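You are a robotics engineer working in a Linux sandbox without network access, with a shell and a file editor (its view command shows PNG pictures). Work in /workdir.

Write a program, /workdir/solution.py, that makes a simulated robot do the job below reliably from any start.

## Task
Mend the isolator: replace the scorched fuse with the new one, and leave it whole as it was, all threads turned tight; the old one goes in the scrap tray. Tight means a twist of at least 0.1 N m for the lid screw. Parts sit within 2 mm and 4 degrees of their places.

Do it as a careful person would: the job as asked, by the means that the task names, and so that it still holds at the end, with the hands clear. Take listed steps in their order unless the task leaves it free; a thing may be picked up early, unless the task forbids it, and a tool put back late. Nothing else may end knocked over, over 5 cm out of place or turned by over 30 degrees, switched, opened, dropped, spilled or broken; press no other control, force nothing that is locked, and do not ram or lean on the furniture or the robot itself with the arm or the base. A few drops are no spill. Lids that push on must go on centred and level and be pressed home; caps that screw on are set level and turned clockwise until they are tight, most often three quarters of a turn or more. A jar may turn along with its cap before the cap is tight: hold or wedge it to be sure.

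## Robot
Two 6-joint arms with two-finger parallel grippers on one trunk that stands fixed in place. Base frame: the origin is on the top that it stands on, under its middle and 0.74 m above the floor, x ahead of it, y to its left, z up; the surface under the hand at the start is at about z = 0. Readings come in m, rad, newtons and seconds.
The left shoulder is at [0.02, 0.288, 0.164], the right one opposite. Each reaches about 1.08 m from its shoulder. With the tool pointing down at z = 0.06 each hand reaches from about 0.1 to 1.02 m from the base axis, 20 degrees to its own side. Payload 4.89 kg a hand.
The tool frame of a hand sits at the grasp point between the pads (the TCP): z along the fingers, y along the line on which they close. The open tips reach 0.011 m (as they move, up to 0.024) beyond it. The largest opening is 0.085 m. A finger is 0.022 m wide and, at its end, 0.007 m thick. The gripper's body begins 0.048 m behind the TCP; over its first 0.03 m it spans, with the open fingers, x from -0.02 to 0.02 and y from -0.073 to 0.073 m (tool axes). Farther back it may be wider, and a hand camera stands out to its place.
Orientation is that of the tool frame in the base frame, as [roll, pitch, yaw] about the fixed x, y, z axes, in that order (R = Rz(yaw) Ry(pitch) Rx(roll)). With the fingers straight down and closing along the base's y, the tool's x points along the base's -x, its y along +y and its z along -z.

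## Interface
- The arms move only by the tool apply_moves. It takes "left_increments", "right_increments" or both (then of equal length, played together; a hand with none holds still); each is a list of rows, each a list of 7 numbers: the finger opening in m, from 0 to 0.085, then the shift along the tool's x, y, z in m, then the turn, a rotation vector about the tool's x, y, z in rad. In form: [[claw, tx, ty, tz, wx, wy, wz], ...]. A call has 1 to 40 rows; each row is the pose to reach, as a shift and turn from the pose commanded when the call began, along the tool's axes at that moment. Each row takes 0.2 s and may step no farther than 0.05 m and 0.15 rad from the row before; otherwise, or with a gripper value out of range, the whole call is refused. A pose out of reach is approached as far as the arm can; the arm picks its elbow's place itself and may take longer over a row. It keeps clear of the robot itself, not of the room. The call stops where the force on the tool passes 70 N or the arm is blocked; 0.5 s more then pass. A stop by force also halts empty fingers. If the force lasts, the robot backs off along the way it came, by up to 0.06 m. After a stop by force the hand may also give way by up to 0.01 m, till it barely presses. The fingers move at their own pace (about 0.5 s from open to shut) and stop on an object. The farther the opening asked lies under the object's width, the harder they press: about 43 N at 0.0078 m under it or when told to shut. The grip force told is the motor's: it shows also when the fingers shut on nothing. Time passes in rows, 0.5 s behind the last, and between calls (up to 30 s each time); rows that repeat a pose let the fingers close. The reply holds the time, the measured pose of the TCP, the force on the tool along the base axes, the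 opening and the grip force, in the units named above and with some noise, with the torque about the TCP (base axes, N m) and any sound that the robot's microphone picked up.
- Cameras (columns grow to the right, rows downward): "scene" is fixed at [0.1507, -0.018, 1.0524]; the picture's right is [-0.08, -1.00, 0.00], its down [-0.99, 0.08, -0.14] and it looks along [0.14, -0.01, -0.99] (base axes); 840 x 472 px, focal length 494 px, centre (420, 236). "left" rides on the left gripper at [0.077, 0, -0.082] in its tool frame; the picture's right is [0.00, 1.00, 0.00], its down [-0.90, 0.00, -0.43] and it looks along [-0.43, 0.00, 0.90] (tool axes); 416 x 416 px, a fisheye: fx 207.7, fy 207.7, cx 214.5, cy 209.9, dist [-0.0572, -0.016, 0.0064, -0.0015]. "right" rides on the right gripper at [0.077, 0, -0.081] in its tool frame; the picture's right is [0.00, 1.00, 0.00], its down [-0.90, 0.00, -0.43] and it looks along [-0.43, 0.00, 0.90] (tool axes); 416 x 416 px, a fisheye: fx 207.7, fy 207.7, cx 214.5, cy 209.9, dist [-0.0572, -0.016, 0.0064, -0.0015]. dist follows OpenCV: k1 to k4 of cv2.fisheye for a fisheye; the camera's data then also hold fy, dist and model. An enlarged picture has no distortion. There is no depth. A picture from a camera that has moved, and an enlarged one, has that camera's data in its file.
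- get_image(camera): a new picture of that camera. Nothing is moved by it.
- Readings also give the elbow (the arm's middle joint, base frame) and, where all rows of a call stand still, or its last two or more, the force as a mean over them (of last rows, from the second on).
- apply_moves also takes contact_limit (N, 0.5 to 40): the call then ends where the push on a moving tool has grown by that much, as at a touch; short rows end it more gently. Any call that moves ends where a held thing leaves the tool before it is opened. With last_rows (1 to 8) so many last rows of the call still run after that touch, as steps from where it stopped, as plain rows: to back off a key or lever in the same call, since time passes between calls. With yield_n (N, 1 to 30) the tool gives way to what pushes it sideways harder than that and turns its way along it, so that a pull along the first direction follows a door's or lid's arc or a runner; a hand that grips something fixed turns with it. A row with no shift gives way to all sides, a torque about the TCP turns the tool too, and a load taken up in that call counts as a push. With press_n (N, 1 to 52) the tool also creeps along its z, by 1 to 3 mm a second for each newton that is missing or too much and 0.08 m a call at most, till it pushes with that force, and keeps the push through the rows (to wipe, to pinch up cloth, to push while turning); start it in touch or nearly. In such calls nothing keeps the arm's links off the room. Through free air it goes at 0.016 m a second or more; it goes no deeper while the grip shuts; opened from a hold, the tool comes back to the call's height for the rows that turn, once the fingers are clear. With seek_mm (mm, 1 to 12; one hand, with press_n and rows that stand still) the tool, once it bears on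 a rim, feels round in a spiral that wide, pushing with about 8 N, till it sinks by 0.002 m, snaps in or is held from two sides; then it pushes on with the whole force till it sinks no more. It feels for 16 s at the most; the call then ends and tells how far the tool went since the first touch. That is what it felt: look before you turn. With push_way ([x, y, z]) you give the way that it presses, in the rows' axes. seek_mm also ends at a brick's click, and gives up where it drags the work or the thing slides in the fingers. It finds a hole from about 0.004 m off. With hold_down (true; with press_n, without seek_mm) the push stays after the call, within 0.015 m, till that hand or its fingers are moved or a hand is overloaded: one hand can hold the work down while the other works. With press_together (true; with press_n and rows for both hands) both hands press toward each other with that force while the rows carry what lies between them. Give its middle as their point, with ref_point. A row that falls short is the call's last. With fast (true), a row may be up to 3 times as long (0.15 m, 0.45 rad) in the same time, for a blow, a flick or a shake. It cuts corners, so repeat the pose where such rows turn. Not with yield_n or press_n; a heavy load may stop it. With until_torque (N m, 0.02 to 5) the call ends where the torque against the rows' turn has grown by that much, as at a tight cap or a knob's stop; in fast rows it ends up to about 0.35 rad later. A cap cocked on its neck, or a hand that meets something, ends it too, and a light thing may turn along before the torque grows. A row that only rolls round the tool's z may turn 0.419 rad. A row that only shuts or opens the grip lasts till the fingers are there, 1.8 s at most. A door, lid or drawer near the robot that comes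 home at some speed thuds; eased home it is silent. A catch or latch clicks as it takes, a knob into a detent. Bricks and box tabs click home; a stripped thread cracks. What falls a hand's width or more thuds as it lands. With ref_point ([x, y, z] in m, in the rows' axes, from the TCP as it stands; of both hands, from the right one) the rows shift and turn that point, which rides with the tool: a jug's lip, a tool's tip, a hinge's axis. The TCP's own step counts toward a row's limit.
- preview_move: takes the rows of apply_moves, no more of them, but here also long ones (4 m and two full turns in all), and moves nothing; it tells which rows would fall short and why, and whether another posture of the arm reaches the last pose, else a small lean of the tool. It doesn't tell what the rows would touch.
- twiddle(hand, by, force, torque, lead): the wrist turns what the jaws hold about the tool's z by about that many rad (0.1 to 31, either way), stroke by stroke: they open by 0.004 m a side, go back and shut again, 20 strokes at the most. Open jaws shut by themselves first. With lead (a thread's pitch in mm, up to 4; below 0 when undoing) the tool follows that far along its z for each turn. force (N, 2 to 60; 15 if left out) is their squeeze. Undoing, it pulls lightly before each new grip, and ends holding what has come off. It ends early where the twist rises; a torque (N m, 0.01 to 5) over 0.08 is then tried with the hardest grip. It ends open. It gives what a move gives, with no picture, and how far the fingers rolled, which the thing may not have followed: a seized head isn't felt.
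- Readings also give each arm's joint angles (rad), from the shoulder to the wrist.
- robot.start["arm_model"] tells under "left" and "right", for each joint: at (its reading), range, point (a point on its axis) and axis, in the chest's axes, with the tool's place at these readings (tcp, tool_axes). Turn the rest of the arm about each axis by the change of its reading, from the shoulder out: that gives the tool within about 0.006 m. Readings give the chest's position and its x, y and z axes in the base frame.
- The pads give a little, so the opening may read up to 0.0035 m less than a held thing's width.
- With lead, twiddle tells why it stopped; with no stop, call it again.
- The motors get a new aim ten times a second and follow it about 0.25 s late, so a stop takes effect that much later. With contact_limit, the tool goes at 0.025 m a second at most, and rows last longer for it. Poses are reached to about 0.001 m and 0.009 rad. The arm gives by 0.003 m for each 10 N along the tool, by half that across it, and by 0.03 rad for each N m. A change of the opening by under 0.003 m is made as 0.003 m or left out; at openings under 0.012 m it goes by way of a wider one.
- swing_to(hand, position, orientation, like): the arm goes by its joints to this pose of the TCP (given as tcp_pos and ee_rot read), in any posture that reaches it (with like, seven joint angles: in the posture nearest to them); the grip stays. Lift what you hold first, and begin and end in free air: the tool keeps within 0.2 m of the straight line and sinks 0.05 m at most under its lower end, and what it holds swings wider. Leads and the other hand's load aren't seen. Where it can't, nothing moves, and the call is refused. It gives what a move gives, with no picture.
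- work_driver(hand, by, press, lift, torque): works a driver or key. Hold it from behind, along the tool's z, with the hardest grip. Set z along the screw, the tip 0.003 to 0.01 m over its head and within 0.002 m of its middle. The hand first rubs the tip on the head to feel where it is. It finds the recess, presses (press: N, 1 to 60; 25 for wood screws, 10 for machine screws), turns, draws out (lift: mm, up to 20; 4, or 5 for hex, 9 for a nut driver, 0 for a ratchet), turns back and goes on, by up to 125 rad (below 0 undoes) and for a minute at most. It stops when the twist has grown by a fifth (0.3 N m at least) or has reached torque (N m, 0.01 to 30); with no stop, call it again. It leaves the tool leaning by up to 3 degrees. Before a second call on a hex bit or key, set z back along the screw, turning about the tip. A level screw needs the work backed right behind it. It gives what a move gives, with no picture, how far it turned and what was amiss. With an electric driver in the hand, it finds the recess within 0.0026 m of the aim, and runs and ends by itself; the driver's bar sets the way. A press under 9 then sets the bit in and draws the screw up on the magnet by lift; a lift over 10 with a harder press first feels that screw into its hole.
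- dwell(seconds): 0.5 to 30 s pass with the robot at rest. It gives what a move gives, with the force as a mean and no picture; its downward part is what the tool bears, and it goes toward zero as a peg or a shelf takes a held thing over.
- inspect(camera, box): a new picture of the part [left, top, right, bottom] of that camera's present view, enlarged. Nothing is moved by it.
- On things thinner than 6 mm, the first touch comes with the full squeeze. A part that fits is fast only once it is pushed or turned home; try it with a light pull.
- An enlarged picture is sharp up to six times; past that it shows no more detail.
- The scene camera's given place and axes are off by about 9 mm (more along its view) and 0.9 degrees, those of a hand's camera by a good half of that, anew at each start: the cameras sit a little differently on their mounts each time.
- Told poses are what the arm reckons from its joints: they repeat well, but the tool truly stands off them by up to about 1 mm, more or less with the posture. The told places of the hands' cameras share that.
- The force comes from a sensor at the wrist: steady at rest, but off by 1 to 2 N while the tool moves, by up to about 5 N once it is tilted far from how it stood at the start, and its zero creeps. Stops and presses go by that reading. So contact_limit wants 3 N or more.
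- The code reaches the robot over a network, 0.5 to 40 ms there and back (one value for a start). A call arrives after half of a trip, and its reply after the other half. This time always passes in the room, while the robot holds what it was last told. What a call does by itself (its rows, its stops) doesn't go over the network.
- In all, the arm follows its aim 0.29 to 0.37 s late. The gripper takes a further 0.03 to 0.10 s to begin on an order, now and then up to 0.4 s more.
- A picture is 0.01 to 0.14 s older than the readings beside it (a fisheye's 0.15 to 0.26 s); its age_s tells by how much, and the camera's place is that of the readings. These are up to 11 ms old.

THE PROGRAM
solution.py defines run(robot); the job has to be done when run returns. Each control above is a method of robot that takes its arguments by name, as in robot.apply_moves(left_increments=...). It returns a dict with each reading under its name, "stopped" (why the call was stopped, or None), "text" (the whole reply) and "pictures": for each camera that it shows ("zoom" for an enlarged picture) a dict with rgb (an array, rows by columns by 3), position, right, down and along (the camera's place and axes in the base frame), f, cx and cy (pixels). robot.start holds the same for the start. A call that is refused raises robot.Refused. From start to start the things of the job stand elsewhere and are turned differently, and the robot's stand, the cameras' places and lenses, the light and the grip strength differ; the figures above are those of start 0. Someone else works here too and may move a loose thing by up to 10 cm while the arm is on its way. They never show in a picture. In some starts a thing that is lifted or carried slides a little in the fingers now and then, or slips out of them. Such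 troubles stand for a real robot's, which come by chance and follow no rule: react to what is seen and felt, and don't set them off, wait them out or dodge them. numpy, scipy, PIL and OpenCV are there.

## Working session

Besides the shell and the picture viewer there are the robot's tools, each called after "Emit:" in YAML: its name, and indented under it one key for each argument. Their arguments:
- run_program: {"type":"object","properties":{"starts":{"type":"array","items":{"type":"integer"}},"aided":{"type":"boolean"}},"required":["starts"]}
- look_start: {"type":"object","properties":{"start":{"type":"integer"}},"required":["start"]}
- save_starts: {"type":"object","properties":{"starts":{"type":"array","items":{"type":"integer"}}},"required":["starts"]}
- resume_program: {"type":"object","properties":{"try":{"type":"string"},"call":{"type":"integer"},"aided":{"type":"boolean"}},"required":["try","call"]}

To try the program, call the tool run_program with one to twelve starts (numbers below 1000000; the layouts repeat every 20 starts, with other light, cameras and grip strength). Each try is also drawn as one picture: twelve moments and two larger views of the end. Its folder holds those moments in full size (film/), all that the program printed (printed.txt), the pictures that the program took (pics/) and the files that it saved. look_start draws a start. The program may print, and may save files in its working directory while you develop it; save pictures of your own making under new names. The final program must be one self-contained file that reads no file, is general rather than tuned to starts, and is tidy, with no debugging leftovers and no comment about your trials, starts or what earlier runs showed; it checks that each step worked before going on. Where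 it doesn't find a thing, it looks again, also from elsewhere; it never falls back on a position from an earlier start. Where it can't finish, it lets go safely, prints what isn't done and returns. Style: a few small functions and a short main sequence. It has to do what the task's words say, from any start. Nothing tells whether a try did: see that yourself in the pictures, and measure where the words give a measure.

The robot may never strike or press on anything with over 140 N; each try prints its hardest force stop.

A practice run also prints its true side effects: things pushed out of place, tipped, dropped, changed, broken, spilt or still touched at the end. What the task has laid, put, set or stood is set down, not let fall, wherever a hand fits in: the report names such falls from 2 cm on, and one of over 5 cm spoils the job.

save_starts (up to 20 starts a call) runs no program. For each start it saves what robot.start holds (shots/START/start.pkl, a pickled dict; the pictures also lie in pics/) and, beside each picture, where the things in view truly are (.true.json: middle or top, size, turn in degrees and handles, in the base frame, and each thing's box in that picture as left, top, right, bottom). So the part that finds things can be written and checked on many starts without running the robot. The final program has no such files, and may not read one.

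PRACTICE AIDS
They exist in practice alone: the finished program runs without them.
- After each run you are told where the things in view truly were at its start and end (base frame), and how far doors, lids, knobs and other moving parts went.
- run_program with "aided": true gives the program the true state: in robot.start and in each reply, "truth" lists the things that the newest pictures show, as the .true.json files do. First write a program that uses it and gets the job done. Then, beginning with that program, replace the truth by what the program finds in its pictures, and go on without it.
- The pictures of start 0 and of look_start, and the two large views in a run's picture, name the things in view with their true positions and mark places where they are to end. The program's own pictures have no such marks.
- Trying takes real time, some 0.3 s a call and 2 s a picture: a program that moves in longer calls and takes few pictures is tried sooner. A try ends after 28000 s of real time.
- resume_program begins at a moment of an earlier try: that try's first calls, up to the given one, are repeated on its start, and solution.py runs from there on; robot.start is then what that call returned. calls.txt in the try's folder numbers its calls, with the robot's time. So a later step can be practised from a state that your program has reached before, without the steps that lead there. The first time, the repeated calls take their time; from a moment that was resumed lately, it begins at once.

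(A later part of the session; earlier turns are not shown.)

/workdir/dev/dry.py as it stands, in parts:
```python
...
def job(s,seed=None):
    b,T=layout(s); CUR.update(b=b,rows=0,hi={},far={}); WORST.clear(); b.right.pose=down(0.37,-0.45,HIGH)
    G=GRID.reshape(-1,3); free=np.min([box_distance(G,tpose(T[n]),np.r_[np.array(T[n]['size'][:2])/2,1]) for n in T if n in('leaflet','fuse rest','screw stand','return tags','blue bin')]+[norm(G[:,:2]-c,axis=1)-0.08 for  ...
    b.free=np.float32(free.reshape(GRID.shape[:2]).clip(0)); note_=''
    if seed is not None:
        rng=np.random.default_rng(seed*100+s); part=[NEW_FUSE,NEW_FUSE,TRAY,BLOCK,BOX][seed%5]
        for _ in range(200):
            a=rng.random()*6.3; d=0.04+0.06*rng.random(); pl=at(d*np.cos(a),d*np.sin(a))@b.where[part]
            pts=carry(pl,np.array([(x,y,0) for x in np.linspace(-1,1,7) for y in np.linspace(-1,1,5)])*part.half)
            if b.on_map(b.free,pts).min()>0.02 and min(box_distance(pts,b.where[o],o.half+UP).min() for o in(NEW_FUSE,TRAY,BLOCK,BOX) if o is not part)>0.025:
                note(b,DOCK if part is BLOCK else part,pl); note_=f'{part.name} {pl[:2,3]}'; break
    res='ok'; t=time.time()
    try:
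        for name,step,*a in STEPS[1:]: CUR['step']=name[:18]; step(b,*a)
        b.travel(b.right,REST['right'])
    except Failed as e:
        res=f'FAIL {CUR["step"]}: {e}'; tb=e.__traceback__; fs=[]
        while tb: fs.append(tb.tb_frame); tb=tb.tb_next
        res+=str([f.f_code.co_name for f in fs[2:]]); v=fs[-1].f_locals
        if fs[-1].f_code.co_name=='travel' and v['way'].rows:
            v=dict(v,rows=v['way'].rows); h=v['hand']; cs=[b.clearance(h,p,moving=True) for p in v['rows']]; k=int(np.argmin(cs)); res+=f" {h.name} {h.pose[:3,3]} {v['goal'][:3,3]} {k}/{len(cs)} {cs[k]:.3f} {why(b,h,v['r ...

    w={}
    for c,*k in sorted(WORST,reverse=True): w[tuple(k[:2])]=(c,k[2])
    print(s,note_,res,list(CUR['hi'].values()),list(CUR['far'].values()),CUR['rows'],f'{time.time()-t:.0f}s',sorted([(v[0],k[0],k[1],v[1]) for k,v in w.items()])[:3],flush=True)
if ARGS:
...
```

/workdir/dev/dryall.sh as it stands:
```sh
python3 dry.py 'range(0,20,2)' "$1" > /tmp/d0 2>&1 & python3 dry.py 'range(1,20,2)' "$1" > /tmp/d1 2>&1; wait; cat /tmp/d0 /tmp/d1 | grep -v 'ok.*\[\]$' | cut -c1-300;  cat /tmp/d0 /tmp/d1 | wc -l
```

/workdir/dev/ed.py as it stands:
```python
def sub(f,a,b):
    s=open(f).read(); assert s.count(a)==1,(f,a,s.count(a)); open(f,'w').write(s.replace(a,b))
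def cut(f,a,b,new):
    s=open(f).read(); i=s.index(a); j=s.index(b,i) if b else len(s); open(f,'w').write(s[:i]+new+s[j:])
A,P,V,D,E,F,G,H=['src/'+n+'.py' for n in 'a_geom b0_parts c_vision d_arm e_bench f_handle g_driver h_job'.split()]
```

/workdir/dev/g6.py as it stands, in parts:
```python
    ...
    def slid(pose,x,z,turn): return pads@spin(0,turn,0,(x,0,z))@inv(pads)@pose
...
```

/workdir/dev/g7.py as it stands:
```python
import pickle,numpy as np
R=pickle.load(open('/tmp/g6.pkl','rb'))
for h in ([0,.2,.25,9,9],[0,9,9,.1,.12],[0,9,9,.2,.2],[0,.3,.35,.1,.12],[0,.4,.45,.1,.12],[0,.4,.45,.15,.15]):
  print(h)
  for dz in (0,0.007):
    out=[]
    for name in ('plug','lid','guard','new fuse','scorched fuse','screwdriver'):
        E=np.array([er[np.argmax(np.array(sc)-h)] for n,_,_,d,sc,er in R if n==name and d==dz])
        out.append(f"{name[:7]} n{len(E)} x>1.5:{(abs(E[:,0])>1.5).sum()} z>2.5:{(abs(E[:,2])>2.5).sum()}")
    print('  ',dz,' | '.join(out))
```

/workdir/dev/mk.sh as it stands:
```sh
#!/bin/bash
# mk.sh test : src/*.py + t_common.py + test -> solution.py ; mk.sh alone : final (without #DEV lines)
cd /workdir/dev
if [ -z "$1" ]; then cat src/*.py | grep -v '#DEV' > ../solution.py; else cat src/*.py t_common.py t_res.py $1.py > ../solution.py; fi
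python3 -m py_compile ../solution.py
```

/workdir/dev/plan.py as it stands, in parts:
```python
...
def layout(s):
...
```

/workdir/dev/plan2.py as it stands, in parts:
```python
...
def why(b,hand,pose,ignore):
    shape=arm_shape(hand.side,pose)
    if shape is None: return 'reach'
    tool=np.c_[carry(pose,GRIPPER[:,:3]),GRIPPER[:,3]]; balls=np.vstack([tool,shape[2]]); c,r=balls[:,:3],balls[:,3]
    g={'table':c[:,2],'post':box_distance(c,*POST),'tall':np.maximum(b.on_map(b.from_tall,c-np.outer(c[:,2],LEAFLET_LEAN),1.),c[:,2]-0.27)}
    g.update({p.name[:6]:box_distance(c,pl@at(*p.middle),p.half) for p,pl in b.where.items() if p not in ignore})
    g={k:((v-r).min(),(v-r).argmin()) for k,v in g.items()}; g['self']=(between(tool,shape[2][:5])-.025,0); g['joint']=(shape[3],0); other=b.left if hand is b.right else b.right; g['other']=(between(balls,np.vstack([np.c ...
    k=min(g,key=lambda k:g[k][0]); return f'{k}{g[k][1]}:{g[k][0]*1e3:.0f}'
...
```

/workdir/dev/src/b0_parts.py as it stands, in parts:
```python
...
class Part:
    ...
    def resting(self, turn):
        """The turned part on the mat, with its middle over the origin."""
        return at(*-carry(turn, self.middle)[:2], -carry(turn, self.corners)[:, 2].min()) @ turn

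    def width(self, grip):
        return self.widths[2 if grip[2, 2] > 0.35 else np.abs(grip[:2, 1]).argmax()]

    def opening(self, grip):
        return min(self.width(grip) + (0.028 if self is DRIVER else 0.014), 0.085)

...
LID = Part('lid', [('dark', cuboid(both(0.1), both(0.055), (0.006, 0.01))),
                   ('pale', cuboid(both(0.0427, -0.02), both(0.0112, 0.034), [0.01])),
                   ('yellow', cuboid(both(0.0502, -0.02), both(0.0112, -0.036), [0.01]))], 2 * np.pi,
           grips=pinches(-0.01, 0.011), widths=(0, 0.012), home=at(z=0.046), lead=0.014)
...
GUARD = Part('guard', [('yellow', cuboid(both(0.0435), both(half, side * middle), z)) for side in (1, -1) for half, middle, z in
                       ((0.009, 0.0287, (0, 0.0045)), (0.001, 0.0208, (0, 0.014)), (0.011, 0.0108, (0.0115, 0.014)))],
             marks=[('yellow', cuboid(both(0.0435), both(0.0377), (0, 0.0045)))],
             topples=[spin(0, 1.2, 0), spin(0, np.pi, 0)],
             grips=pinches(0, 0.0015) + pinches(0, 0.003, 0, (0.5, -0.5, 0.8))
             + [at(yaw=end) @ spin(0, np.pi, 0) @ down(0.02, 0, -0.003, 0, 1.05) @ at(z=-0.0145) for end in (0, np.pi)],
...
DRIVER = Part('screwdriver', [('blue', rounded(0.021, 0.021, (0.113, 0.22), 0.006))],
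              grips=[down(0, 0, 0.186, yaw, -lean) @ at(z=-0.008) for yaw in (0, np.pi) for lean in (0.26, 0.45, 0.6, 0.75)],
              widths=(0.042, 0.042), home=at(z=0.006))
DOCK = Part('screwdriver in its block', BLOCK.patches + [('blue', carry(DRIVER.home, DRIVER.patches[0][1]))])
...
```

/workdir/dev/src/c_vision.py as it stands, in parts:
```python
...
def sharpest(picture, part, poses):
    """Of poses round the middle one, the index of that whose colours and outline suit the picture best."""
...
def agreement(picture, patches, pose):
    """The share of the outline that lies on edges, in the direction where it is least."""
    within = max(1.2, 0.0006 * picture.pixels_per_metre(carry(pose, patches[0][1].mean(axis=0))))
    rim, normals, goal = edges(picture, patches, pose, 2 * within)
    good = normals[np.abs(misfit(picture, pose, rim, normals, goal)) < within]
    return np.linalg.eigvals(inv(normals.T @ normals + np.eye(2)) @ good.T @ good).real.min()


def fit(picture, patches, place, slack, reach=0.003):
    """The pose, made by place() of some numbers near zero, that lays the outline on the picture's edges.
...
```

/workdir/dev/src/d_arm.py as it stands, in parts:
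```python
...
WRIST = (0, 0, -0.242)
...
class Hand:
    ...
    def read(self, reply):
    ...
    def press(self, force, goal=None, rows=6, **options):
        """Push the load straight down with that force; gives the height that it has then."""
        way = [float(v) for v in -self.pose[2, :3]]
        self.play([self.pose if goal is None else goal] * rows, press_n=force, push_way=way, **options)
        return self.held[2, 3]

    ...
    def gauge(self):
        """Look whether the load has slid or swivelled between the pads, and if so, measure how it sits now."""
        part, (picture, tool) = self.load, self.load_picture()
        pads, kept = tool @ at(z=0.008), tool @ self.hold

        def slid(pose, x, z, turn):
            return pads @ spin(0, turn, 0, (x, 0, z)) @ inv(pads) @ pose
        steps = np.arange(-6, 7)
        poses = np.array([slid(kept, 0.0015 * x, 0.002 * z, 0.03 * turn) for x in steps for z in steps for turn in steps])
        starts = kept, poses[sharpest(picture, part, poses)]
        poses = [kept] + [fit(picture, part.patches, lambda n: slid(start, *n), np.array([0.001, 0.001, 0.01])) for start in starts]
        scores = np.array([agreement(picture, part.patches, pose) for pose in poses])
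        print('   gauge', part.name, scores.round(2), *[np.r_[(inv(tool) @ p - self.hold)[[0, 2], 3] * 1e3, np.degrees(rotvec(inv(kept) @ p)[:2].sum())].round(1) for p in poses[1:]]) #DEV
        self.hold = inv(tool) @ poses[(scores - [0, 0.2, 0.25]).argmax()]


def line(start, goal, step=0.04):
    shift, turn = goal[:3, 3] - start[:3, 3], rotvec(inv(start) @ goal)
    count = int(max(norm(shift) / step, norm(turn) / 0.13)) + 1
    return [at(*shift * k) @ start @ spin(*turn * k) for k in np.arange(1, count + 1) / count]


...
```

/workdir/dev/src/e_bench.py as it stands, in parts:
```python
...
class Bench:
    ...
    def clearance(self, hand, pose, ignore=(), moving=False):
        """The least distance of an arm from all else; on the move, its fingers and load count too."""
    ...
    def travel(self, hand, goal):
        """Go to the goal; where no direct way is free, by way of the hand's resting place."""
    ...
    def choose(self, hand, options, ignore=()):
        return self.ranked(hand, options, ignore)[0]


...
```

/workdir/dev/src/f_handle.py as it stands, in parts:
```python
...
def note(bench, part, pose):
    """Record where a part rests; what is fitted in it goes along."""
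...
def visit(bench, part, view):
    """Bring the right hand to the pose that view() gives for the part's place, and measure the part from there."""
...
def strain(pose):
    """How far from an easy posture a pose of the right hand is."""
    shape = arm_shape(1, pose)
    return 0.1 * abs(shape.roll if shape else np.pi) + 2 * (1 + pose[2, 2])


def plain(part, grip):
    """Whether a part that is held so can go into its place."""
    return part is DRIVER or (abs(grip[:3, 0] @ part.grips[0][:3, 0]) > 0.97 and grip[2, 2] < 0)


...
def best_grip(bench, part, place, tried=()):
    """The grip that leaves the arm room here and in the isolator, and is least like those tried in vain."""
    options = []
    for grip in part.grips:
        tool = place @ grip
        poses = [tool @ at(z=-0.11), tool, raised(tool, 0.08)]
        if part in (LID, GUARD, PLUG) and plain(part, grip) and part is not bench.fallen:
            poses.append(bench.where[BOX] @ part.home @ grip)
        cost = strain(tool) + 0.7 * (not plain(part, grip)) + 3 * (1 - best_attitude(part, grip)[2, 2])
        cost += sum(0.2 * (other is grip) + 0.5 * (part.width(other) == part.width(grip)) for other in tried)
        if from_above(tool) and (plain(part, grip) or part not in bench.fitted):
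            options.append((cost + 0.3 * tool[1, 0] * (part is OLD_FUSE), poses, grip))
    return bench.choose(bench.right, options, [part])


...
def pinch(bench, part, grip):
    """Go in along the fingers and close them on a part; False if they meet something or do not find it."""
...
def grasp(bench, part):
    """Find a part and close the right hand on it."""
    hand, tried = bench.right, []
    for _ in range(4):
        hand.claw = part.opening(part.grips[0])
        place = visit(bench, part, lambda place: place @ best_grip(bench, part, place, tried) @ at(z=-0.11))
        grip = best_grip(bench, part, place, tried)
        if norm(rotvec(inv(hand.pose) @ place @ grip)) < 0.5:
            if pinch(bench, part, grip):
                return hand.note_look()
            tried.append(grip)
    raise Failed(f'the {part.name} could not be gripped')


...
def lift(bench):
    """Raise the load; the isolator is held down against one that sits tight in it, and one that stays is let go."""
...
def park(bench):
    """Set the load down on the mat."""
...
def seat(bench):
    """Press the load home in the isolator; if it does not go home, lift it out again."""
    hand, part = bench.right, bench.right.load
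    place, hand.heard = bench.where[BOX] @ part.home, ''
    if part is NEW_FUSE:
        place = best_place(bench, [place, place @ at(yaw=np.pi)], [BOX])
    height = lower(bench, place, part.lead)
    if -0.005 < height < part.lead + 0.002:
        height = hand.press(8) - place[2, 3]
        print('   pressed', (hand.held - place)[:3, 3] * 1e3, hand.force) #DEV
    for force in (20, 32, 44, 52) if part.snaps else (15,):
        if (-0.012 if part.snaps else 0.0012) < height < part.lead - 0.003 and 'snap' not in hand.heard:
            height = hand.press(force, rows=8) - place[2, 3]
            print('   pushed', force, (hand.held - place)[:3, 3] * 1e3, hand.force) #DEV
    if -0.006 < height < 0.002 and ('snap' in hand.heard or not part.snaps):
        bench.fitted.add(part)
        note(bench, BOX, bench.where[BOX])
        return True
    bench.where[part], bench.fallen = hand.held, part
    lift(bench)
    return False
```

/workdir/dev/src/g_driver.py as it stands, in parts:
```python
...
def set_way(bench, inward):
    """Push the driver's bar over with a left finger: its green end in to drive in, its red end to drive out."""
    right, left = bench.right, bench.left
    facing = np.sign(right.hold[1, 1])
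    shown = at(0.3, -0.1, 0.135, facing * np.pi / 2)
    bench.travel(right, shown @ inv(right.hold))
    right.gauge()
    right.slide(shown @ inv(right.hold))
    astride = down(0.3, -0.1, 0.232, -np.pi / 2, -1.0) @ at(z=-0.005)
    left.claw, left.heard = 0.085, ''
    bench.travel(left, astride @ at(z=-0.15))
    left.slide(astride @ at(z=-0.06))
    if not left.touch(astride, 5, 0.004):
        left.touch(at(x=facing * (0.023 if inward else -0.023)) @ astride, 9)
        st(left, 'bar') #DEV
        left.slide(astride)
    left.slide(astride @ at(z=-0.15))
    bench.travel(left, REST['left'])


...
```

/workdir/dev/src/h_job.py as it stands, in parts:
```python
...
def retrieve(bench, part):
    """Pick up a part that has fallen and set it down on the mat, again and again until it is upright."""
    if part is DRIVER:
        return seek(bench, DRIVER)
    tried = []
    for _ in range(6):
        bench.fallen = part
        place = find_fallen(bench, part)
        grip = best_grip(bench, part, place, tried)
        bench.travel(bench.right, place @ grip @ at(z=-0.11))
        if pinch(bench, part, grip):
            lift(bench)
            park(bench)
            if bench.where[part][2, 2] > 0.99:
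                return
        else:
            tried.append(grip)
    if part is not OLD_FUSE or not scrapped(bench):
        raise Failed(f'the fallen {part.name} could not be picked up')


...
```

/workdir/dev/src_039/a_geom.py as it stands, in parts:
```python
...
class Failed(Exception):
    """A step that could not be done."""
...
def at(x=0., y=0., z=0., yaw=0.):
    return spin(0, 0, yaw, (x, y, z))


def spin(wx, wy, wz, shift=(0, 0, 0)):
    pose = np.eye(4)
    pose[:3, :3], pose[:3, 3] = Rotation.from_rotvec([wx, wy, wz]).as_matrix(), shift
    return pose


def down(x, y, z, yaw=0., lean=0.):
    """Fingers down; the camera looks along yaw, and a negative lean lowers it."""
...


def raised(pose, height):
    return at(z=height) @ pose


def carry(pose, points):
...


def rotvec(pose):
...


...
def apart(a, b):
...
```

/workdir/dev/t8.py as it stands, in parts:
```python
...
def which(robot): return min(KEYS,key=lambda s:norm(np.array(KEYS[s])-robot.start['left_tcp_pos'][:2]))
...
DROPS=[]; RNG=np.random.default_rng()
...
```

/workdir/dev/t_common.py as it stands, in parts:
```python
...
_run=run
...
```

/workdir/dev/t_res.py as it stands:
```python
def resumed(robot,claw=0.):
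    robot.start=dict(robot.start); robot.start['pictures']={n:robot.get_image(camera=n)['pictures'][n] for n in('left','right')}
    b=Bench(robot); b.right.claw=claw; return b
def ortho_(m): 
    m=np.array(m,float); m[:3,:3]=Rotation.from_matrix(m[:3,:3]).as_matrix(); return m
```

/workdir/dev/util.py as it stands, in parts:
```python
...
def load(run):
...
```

```bash
cd /workdir/dev; sed -i 's/^for h in .*/for h in ([0,9,.35,9,.1],[0,9,.35,.1,.12]):/' g7.py; cat >> g7.py <<'EOF'
np.set_printoptions(precision=1,suppress=True)
for n,r,i,d,sc,er in R:
    k=np.argmax(np.array(sc)-[0,9,.35,9,.1]); e=er[k]
    if abs(e[0])>1.5 or abs(e[2])>2.5: print(n,r,i,d,[round(float(s),2) for s in sc],k,e,er[4])
EOF
python3 g7.py
```

```text
[0, 9, 0.35, 9, 0.1]
   0 plug n45 x>1.5:1 z>2.5:1 | lid n45 x>1.5:1 z>2.5:0 | guard n45 x>1.5:0 z>2.5:1 | new fus n45 x>1.5:3 z>2.5:2 | scorche n29 x>1.5:2 z>2.5:1 | screwdr n45 x>1.5:0 z>2.5:0
   0.007 plug n45 x>1.5:1 z>2.5:1 | lid n45 x>1.5:1 z>2.5:0 | guard n45 x>1.5:0 z>2.5:1 | new fus n45 x>1.5:3 z>2.5:6 | scorche n29 x>1.5:2 z>2.5:1 | screwdr n45 x>1.5:0 z>2.5:1
[0, 9, 0.35, 0.1, 0.12]
   0 plug n45 x>1.5:1 z>2.5:1 | lid n45 x>1.5:1 z>2.5:0 | guard n45 x>1.5:0 z>2.5:1 | new fus n45 x>1.5:3 z>2.5:1 | scorche n29 x>1.5:2 z>2.5:1 | screwdr n45 x>1.5:1 z>2.5:0
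   0.007 plug n45 x>1.5:1 z>2.5:1 | lid n45 x>1.5:1 z>2.5:0 | guard n45 x>1.5:0 z>2.5:1 | new fus n45 x>1.5:6 z>2.5:4 | scorche n29 x>1.5:1 z>2.5:0 | screwdr n45 x>1.5:0 z>2.5:1
plug 040_start7 12 0 [0.26, 0.68, 0.7, 0.7, 0.7] 4 [ 1.8 -0.  -2.7] [ 1.8 -0.  -2.7]
plug 040_start7 12 0.007 [0.06, 0.68, 0.7, 0.7, 0.7] 4 [ 1.8 -0.  -2.7] [ 1.8 -0.  -2.7]
lid 031_start10 50 0 [0.0, 0.0, 0.76, 0.0, 0.0] 2 [ 1.7 -0.  -0.3] [ 0.  -0.  -1.2]
lid 031_start10 50 0.007 [0.0, 0.0, 0.76, 0.0, 0.04] 2 [ 1.7 -0.  -0.3] [  0.4  -0.  -16.4]
guard 040_start8 33 0 [0.0, 0.82, 0.75, 0.9, 0.92] 4 [-0.1  0.   2.9] [-0.1  0.   2.9]
guard 040_start8 33 0.007 [0.0, 0.14, 0.77, 0.15, 0.87] 4 [-0.1  0.   2.9] [-0.1  0.   2.9]
new fuse 037_start18 41 0 [0.17, 0.61, 0.62, 0.6, 0.6] 4 [-0.8 -0.   2.6] [-0.8 -0.   2.6]
new fuse 037_start18 41 0.007 [0.02, 0.61, 0.62, 0.61, 0.6] 4 [-0.8 -0.   2.6] [-0.8 -0.   2.6]
new fuse 037_start17 51 0.007 [0.01, 0.55, 0.34, 0.35, 0.32] 4 [  0.    0.  -18.1] [  0.    0.  -18.1]
new fuse 040_start8 57 0.007 [0.01, 0.15, 0.41, 0.03, 0.19] 4 [ -0.    0.  -18.2] [ -0.    0.  -18.2]
new fuse 037_start17 45 0 [0.07, 0.41, 0.16, 0.39, 0.39] 4 [-1.9  0.   3.2] [-1.9  0.   3.2]
new fuse 037_start17 45 0.007 [0.02, 0.41, 0.15, 0.41, 0.09] 0 [ 0.  0. -7.] [ -1.4   0.  -16.2]
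new fuse 040_start7 57 0.007 [-0.0, 0.22, 0.25, 0.13, 0.21] 4 [ -0.1   0.  -19.3] [ -0.1   0.  -19.3]
new fuse 037_start3 49 0 [0.19, 0.46, 0.46, 0.47, 0.47] 4 [-1.6 -0.   1.2] [-1.6 -0.   1.2]
new fuse 037_start3 49 0.007 [0.02, 0.44, 0.44, 0.48, 0.47] 4 [-1.6 -0.   1.2] [-1.6 -0.   1.2]
new fuse 037_start11 47 0 [0.31, 0.52, 0.47, 0.51, 0.51] 4 [ 1.6  0.  -0.8] [ 1.6  0.  -0.8]
new fuse 037_start11 47 0.007 [0.08, 0.08, 0.54, 0.09, 0.51] 4 [ 1.6  0.  -0.8] [ 1.6  0.  -0.8]
new fuse 040_start17 48 0.007 [0.01, 0.56, 0.55, 0.57, 0.16] 2 [-4.1 -0.   4.3] [ -0.   -0.  -18.1]
scorched fuse 040_start9 37 0 [0.0, 0.38, 0.4, 0.38, 0.38] 4 [-2.4  0.   3.2] [-2.4  0.   3.2]
scorched fuse 040_start9 37 0.007 [0.02, 0.38, 0.33, 0.41, 0.38] 4 [-2.4  0.   3.2] [-2.4  0.   3.2]
scorched fuse 040_start5 57 0 [0.04, 0.6, 0.64, 0.57, 0.59] 4 [-2.5  0.   0.7] [-2.5  0.   0.7]
scorched fuse 040_start5 57 0.007 [0.03, 0.6, 0.59, 0.59, 0.59] 4 [-2.5 -0.   0.7] [-2.5 -0.   0.7]
screwdriver 040_start5 181 0.007 [0.05, 0.39, 0.61, 0.39, 0.39] 4 [-0.3  0.   3.5] [-0.3  0.   3.5]
```

```bash
cd /workdir/dev; cat > /tmp/e.py <<'EOF'
from ed import *
cut(D,'''        steps = np.arange(-6, 7)
''','def line(','''
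        def fitted(start, slack):
            return fit(picture, part.patches, lambda n: slid(start, *n), np.array(slack))
        steps = np.arange(-6, 7)
        grid = np.array([slid(kept, 0.0015 * x, 0.002 * z, 0.03 * turn) for x in steps for z in steps for turn in steps])
        sunk = [fitted(raised(kept, -drop), (0.0001, 0.002, 0.002)) for drop in (0, 0.004, 0.008, 0.012)]
        poses = [kept, *sunk, fitted(grid[sharpest(picture, part, grid)], (0.001, 0.001, 0.01))]
        scores = np.array([agreement(picture, part.patches, pose) for pose in poses]) - [0, 0.1, 0.12, 0.12, 0.15, 0.35]
        p = poses[scores.argmax()]; print('   gauge', part.name, scores.round(2), np.r_[(inv(tool) @ p - self.hold)[[0, 2], 3] * 1e3, np.degrees(rotvec(inv(kept) @ p)[:2].sum())].round(1)) #DEV
        self.hold = inv(tool) @ poses[scores.argmax()]


''')
# tried grips as tool poses
sub(F,'''        cost += sum(0.2 * (other is grip) + 0.5 * (part.width(other) == part.width(grip)) for other in tried)
''','''        cost += sum(0.4 * abs(tool[:3, 1] @ other[:3, 1]) + 0.1 * np.trace(tool[:3, :3].T @ other[:3, :3])
                    for other in tried if apart(place, other) < 0.03)
''')
sub(F,'''            tried.append(grip)
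''','''            tried.append(place @ grip)
''')
sub(F,'''    for _ in range(4):
        hand.claw = part.opening(part.grips[0])''','''    for _ in range(6):
        hand.claw = part.opening(part.grips[0])''')
sub(H,'''            tried.append(grip)
''','''            tried.append(place @ grip)
''')
sub(F,'''    if -0.005 < height < part.lead + 0.002:
''','''    if -0.005 < height < (0.0058 if part is LID else part.lead + 0.002):
''')
sub(F,'''    for force in (20, 32, 44, 52) if part.snaps else (15,):
        if (-0.012 if part.snaps else 0.0012) < height < part.lead - 0.003 and 'snap' not in hand.heard:
            height = hand.press(force, rows=8) - place[2, 3]
            print('   pushed', force, (hand.held - place)[:3, 3] * 1e3, hand.force) #DEV
''','''        for force in (20, 32, 44, 52) if part.snaps else (15,):
            if (part.snaps or height > 0.0012) and height < part.lead - 0.003 and 'snap' not in hand.heard:
                height = hand.press(force, rows=8) - place[2, 3]
                print('   pushed', force, (hand.held - place)[:3, 3] * 1e3, hand.force) #DEV
''')
EOF
PYTHONPATH=. python3 /tmp/e.py; cat > /tmp/g.py <<'EOF'
__name__='x'; exec(open('plan.py').read()); exec(open('plan2.py').read().split('for s in')[0].split('\n',1)[1])
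b,T=layout(4); b.right.pose=down(0.31,-0.19,0.13)
for x,y,yaw in ((0.206,-0.509,-89),(0.201,-0.51,-84.5),(0.196,-0.51,-84.5)):
    note(b,DOCK,at(x,y,0,np.radians(yaw))); pl=b.where[DRIVER]
    for g in DRIVER.grips:
        print([why(b,b.right,q,[DRIVER]) for q in (pl@g@at(z=-.11),pl@g,raised(pl@g,.08))],(pl@g)[:3,2].round(2))
    print()
EOF
python3 /tmp/g.py
```

```text
['post12:-96', 'post13:-80', 'post13:-65'] [ 0.   -0.26 -0.97]
['joint0:-2', 'post12:-97', 'post12:-102'] [ 0.01 -0.43 -0.9 ]
['joint0:23', 'post12:-37', 'post12:-43'] [ 0.01 -0.56 -0.83]
['joint0:51', 'joint0:5', 'joint0:5'] [ 0.01 -0.68 -0.73]
['joint0:-8', 'post13:-7', 'joint0:-6'] [-0.    0.26 -0.97]
['joint0:-11', 'joint0:-9', 'joint0:-9'] [-0.01  0.43 -0.9 ]
['joint0:-13', 'joint0:-11', 'joint0:-11'] [-0.01  0.56 -0.83]
['joint0:-14', 'joint0:-13', 'joint0:-13'] [-0.01  0.68 -0.73]

['reach', 'reach', 'reach'] [ 0.02 -0.26 -0.97]
['post12:-51', 'reach', 'reach'] [ 0.04 -0.43 -0.9 ]
['joint0:5', 'reach', 'reach'] [ 0.05 -0.56 -0.83]
['joint0:34', 'joint0:-12', 'joint0:-12'] [ 0.07 -0.68 -0.73]
['joint0:-16', 'joint0:-16', 'joint0:-16'] [-0.02  0.26 -0.97]
['joint0:-17', 'joint0:-16', 'joint0:-16'] [-0.04  0.43 -0.9 ]
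['joint0:-17', 'joint0:-17', 'joint0:-17'] [-0.05  0.56 -0.83]
['joint0:-17', 'joint0:-17', 'joint0:-17'] [-0.07  0.68 -0.73]

['reach', 'reach', 'reach'] [ 0.02 -0.26 -0.97]
['reach', 'reach', 'reach'] [ 0.04 -0.43 -0.9 ]
['joint0:2', 'reach', 'reach'] [ 0.05 -0.56 -0.83]
['joint0:31', 'self0:-20', 'joint0:-16'] [ 0.07 -0.68 -0.73]
['joint0:-11', 'post13:-11', 'joint0:-10'] [-0.02  0.26 -0.97]
['joint0:-13', 'joint0:-12', 'joint0:-12'] [-0.04  0.43 -0.9 ]
['joint0:-14', 'joint0:-13', 'joint0:-13'] [-0.05  0.56 -0.83]
['joint0:-15', 'joint0:-14', 'joint0:-14'] [-0.07  0.68 -0.73]
```

```bash
cd /workdir/dev; python3 - <<'EOF'
import pickle,json,glob
for f in glob.glob('/workdir/shots/4/**/*.true.json',recursive=True):
    d=json.load(open(f))
    for t in (d if isinstance(d,list) else d.get('things',[])):
        if 'screwdriver' in t['name'] or 'bar' in t['name']: print(t)
    break
s=pickle.load(open('/workdir/shots/4/start.pkl','rb'))
print([j['range'] for j in s['arm_model']['right']['joints']] if 'joints' in s['arm_model']['right'] else s['arm_model']['right'])
EOF
```

```text
{'name': 'electric cross screwdriver', 'centre': [0.205, -0.509, 0.159], 'size': [0.042, 0.042, 0.134], 'yaw': -89.0, 'tilt': 0, 'foot_top_z': [0.092, 0.226]}
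{'name': 'way bar (green end pushed in: it drives in; red: o', 'centre': [0.2, -0.509, 0.108], 'moves': 'slides', 'axis': [-1.0, -0.01, -0.01], 'now': 0.005, 'shut_open': [-0.005, 0.005]}
{'name': 'electric cross screwdriver shaft', 'centre': [0.205, -0.509, 0.055], 'moves': 'turns', 'axis': [-0.01, 0.0, 1.0], 'pivot': [0.206, -0.509, 0.006], 'now': -0.0, 'shut_open': [0.0, 360.0]}
{'at': [-0.53948, -0.24365, 0.0, 1.98968, 1.7483, 1.57202, -0.54088], 'range': [[-2.96706, 2.96706], [-1.65806, 1.95477], [0.0, 0.0], [0.03491, 2.86234], [-1.15192, 4.76475], [-2.96706, 2.96706], [-3.05433, 3.05433]], 'point': [[0.06, -0.42, 0.0], [0.1309, -0.3016, 0.0], [0.1309, -0.3016, 0.0], [-0.0244, -0.3613, 0.4125], [0.3068, -0.5596, 0.3441], [0.372, -0.4506, 0.3442], [0.4579, -0.5022, 0.2444]], 'axis': [[0.0, 0.0, 1.0], [0.5137, 0.858, 0.0], [0.0, 0.0, 0.0], [0.5137, 0.858, 0.0], [-0.5137, -0.858, 0.0], [-0.858, 0.5137, -0.0022], [0.0013, -0.0022, -1.0]], 'slides': [False, False, False, False, False, False, False], 'tcp': [0.4581, -0.5025, 0.1023], 'tool_axes': [[-1.0, -0.0014, -0.0013], [-0.0014, 1.0, -0.0022], [0.0013, -0.0022, -1.0]]}
```

```bash
cd /workdir/dev; cat > /tmp/e.py <<'EOF'
from ed import *
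sub(P,'for lean in (0.26, 0.45, 0.6, 0.75)]','for lean in (0.26, 0.45, 0.6, 0.75, 0.9)]')
EOF
PYTHONPATH=. python3 /tmp/e.py; cat > /tmp/g.py <<'EOF'
__name__='x'; exec(open('plan.py').read())
D=[]
for s in range(20):
    b,T=layout(s); D.append((*T['tool block']['centre'][:2],T['tool block']['yaw']))
print(np.array(D).min(0),np.array(D).max(0))
b,T=layout(4)
for yaw in (-120,-105,-90,-75,-60):
  print('yaw',yaw)
  for y in (-0.41,-0.45,-0.49,-0.53,-0.56):
    out=[]
    for x in (0.17,0.19,0.21,0.23,0.26,0.3):
        note(b,DOCK,at(x,y,0,np.radians(yaw))); pl=b.where[DRIVER]
        rooms=[min(b.clearance(b.right,q,[DRIVER]) for q in (pl@g@at(z=-.11),pl@g,raised(pl@g,.11))) for g in DRIVER.grips]
        try: g=best_grip(b,DRIVER,pl); k=[i for i,o in enumerate(DRIVER.grips) if o is g][0]; out.append(f'{k}:{rooms[k]*1e3:3.0f}')
        except Failed: out.append('  -  ')
    print('  ',y,*out)
EOF
python3 /tmp/g.py | grep -v '!!'
```

```text
[   0.206   -0.539 -119.   ] [  0.435  -0.405 -52.   ]
yaw -120
   -0.41   -   0: -5 0: 11 0: 27 0: 39 0: 40
   -0.45   -     -   1:  8 1: 28 0: 38 0: 38
   -0.49   -   2:  0 2: 18 1: 35 1: 39 0: 39
   -0.53 3: 11 3: 24 3: 38 2: 40 1: 38 0: 43
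   -0.56 4: 23 4: 40 3: 31 3: 41 5: 39 0: 43
yaw -105
   -0.41   -     -   0:  6 0: 25 0: 39 0: 40
   -0.45   -     -   1:  5 1: 25 0: 36 0: 38
   -0.49   -   2:  3 2: 19 2: 36 1: 39 0: 39
   -0.53 4:  1 3: 22 3: 37 3: 38 5: 33 0: 30
   -0.56   -   5:  8 5: 26 5: 41 5: 59 0: 28
yaw -90
   -0.41   -     -   0:  3 0: 22 0: 39 0: 40
   -0.45   -     -   1:  7 1: 26 1: 39 0: 39
   -0.49   -   3:  2 3: 18 3: 35 1: 29 0: 30
   -0.53 6: -6   -   3:  2 5: 14 5: 35 1: 33
   -0.56 5:  2   -   5: -5 5: 10 5: 32 5: 57
yaw -75
   -0.41   -     -   1:  4 1: 23 0: 37 0: 39
   -0.45   -     -   3:  7 3: 24 1: 28 0: 38
   -0.49   -     -     -   3: -3 2: 16 1: 37
   -0.53 7:  4 5:  9 5: -4   -   5:  5 5: 29
   -0.56 5: 22 5: 16 5:  0   -   5: -3 5: 20
yaw -60
   -0.41   -     -   3:  5 3: 19 2: 25 0: 38
   -0.45   -     -     -     -   5:  2 1: 33
   -0.49   -   7: -6 6:  6 6: -5   -   2: 14
   -0.53 7: 12 6: 21 5: 27 5: 12 5: -8 5: -7
   -0.56 6: 33 5: 37 5: 33 5: 20 5:  1   -  
```

```bash
cd /workdir/dev; cat > /tmp/e.py <<'EOF'
from ed import *
sub(P,'''              grips=[down(0, 0, 0.186, yaw, -lean) @ at(z=-0.008) for yaw in (0, np.pi) for lean in (0.26, 0.45, 0.6, 0.75, 0.9)],
''','''              grips=[down(0, 0, 0.186, quarter * np.pi / 2, -lean) @ at(z=-0.008)
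                     for quarter in range(4) for lean in (0.26, 0.45, 0.6, 0.75)],
''')
sub(F,'''    """Whether a part that is held so can go into its place."""
    return part is DRIVER or (abs(grip[:3, 0] @ part.grips[0][:3, 0]) > 0.97 and grip[2, 2] < 0)
''','''    """Whether a grip is the one that the part is best worked with."""
    axis = 1 if part is DRIVER else 0
    return abs(grip[:3, axis] @ part.grips[0][:3, axis]) > 0.97 and grip[2, 2] < 0
''')
sub(G,'''    facing = np.sign(right.hold[1, 1])
    shown = at(0.3, -0.1, 0.135, facing * np.pi / 2)
''','''    places = {facing: at(0.3, -0.1, 0.135, facing * np.pi / 2) for facing in (1, -1)}
    facing, shown = min(places.items(), key=lambda item: carry(item[1] @ inv(right.hold), WRIST)[:2].sum())
''')
EOF
PYTHONPATH=. python3 /tmp/e.py; sed -i "s/print(s,note_,res,list(CUR\['hi'\].values()),list(CUR\['far'\].values())/print(s,note_,res,CUR['dg'],max(CUR['hi'].values())/; s/CUR\[\"dg\"\]=CUR.get(\"dg\",())\[-3:\]+.*/CUR['dg']=(round(np.degrees(heading(inv(b.right.hold)))),round(float(np.arccos(-b.right.hold[2,2])),2),round(float(b.clearance(b.right,b.right.pose,[DRIVER])),3))/" dry.py; bash dryall.sh '[None]' >/dev/null; cat /tmp/d0 /tmp/d1 | cut -c1-220
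```

```text
0  ok (0, 0.26, 0.099) 13 1616 5s []
2  ok (0, 0.26, 0.065) 13 1672 8s []
4  ok (-90, 0.45, 0.032) 13 1796 5s []
6  ok (0, 0.45, 0.05) 13 1661 5s []
8  ok (0, 0.26, 0.05) 13 1687 5s []
10  ok (0, 0.45, 0.056) 13 1704 5s []
12  ok (0, 0.26, 0.053) 13 1638 5s []
14  ok (0, 0.45, 0.028) 20 1717 15s []
16  ok (0, 0.45, 0.029) 13 1763 8s []
18  ok (0, 0.26, 0.099) 13 1652 4s []
1  ok (0, 0.45, 0.037) 13 1695 5s []
3  ok (0, 0.26, 0.092) 13 1754 6s []
5  ok (0, 0.26, 0.069) 13 1665 5s []
7  ok (0, 0.26, 0.058) 13 1781 6s []
9  ok (0, 0.6, 0.039) 13 1657 5s []
11  ok (0, 0.45, 0.051) 13 1818 6s []
13  ok (0, 0.26, 0.08) 13 1629 5s []
15  ok (0, 0.26, 0.099) 13 1770 6s []
17  ok (0, 0.26, 0.079) 13 1777 6s []
19  ok (0, 0.26, 0.029) 13 1817 7s []
```

```bash
cd /workdir/dev; cat >> t_drop.py <<'EOF'
def flip_guard(bench,done=[]):
    if done: return
    done.append(1); hand=bench.right; part=GUARD
    place=visit(bench,part,lambda pl:pl@best_grip(bench,part,pl)@at(z=-0.11))
    gs=[at(yaw=e)@down(0.02,0,0.0125,0,1.0)@at(z=-0.024) for e in(0,np.pi)]
    g=bench.choose(hand,[(strain(place@g),[place@g,place@g@at(z=-.11)],g) for g in gs],[part])
    bench.travel(hand,place@g@at(z=-.11)); assert pinch(bench,part,g); lift(bench)
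    keep=part.attitudes; part.attitudes=[part.resting(spin(0,1.95,0))]; pl=globals()['plain']; globals()['plain']=lambda *a:True
    try: park(bench)
    finally: part.attitudes=keep; globals()['plain']=pl
    bench.fallen=part; print('!! FLIPPED'); raise Failed('flipped')
def with_flip():
    global STEPS
    STEPS=STEPS[:4]+(('flip',flip_guard),)+STEPS[4:]
EOF
cat t_drop.py > t8.py; cat >> t8.py <<'EOF'

PLAN={2:[('pull','plug','carry',3)],3:[('plug home','plug','carry',4)],10:[('lid back','lid','carry',4)],11:[('undo','lid','carry',6)],13:[('scrap','scorched fuse','lower',0.06)],6:[('undo','screwdriver','carry',6)]}
def main(robot):
    s=which(robot)
    if s in (0,18,9): with_flip()
    DROPS.extend(PLAN.get(s,[])); _run(robot); print("== end",SPY.n,round(SPY.t))
EOF
./mk.sh t8
```

```text
(no output)
```

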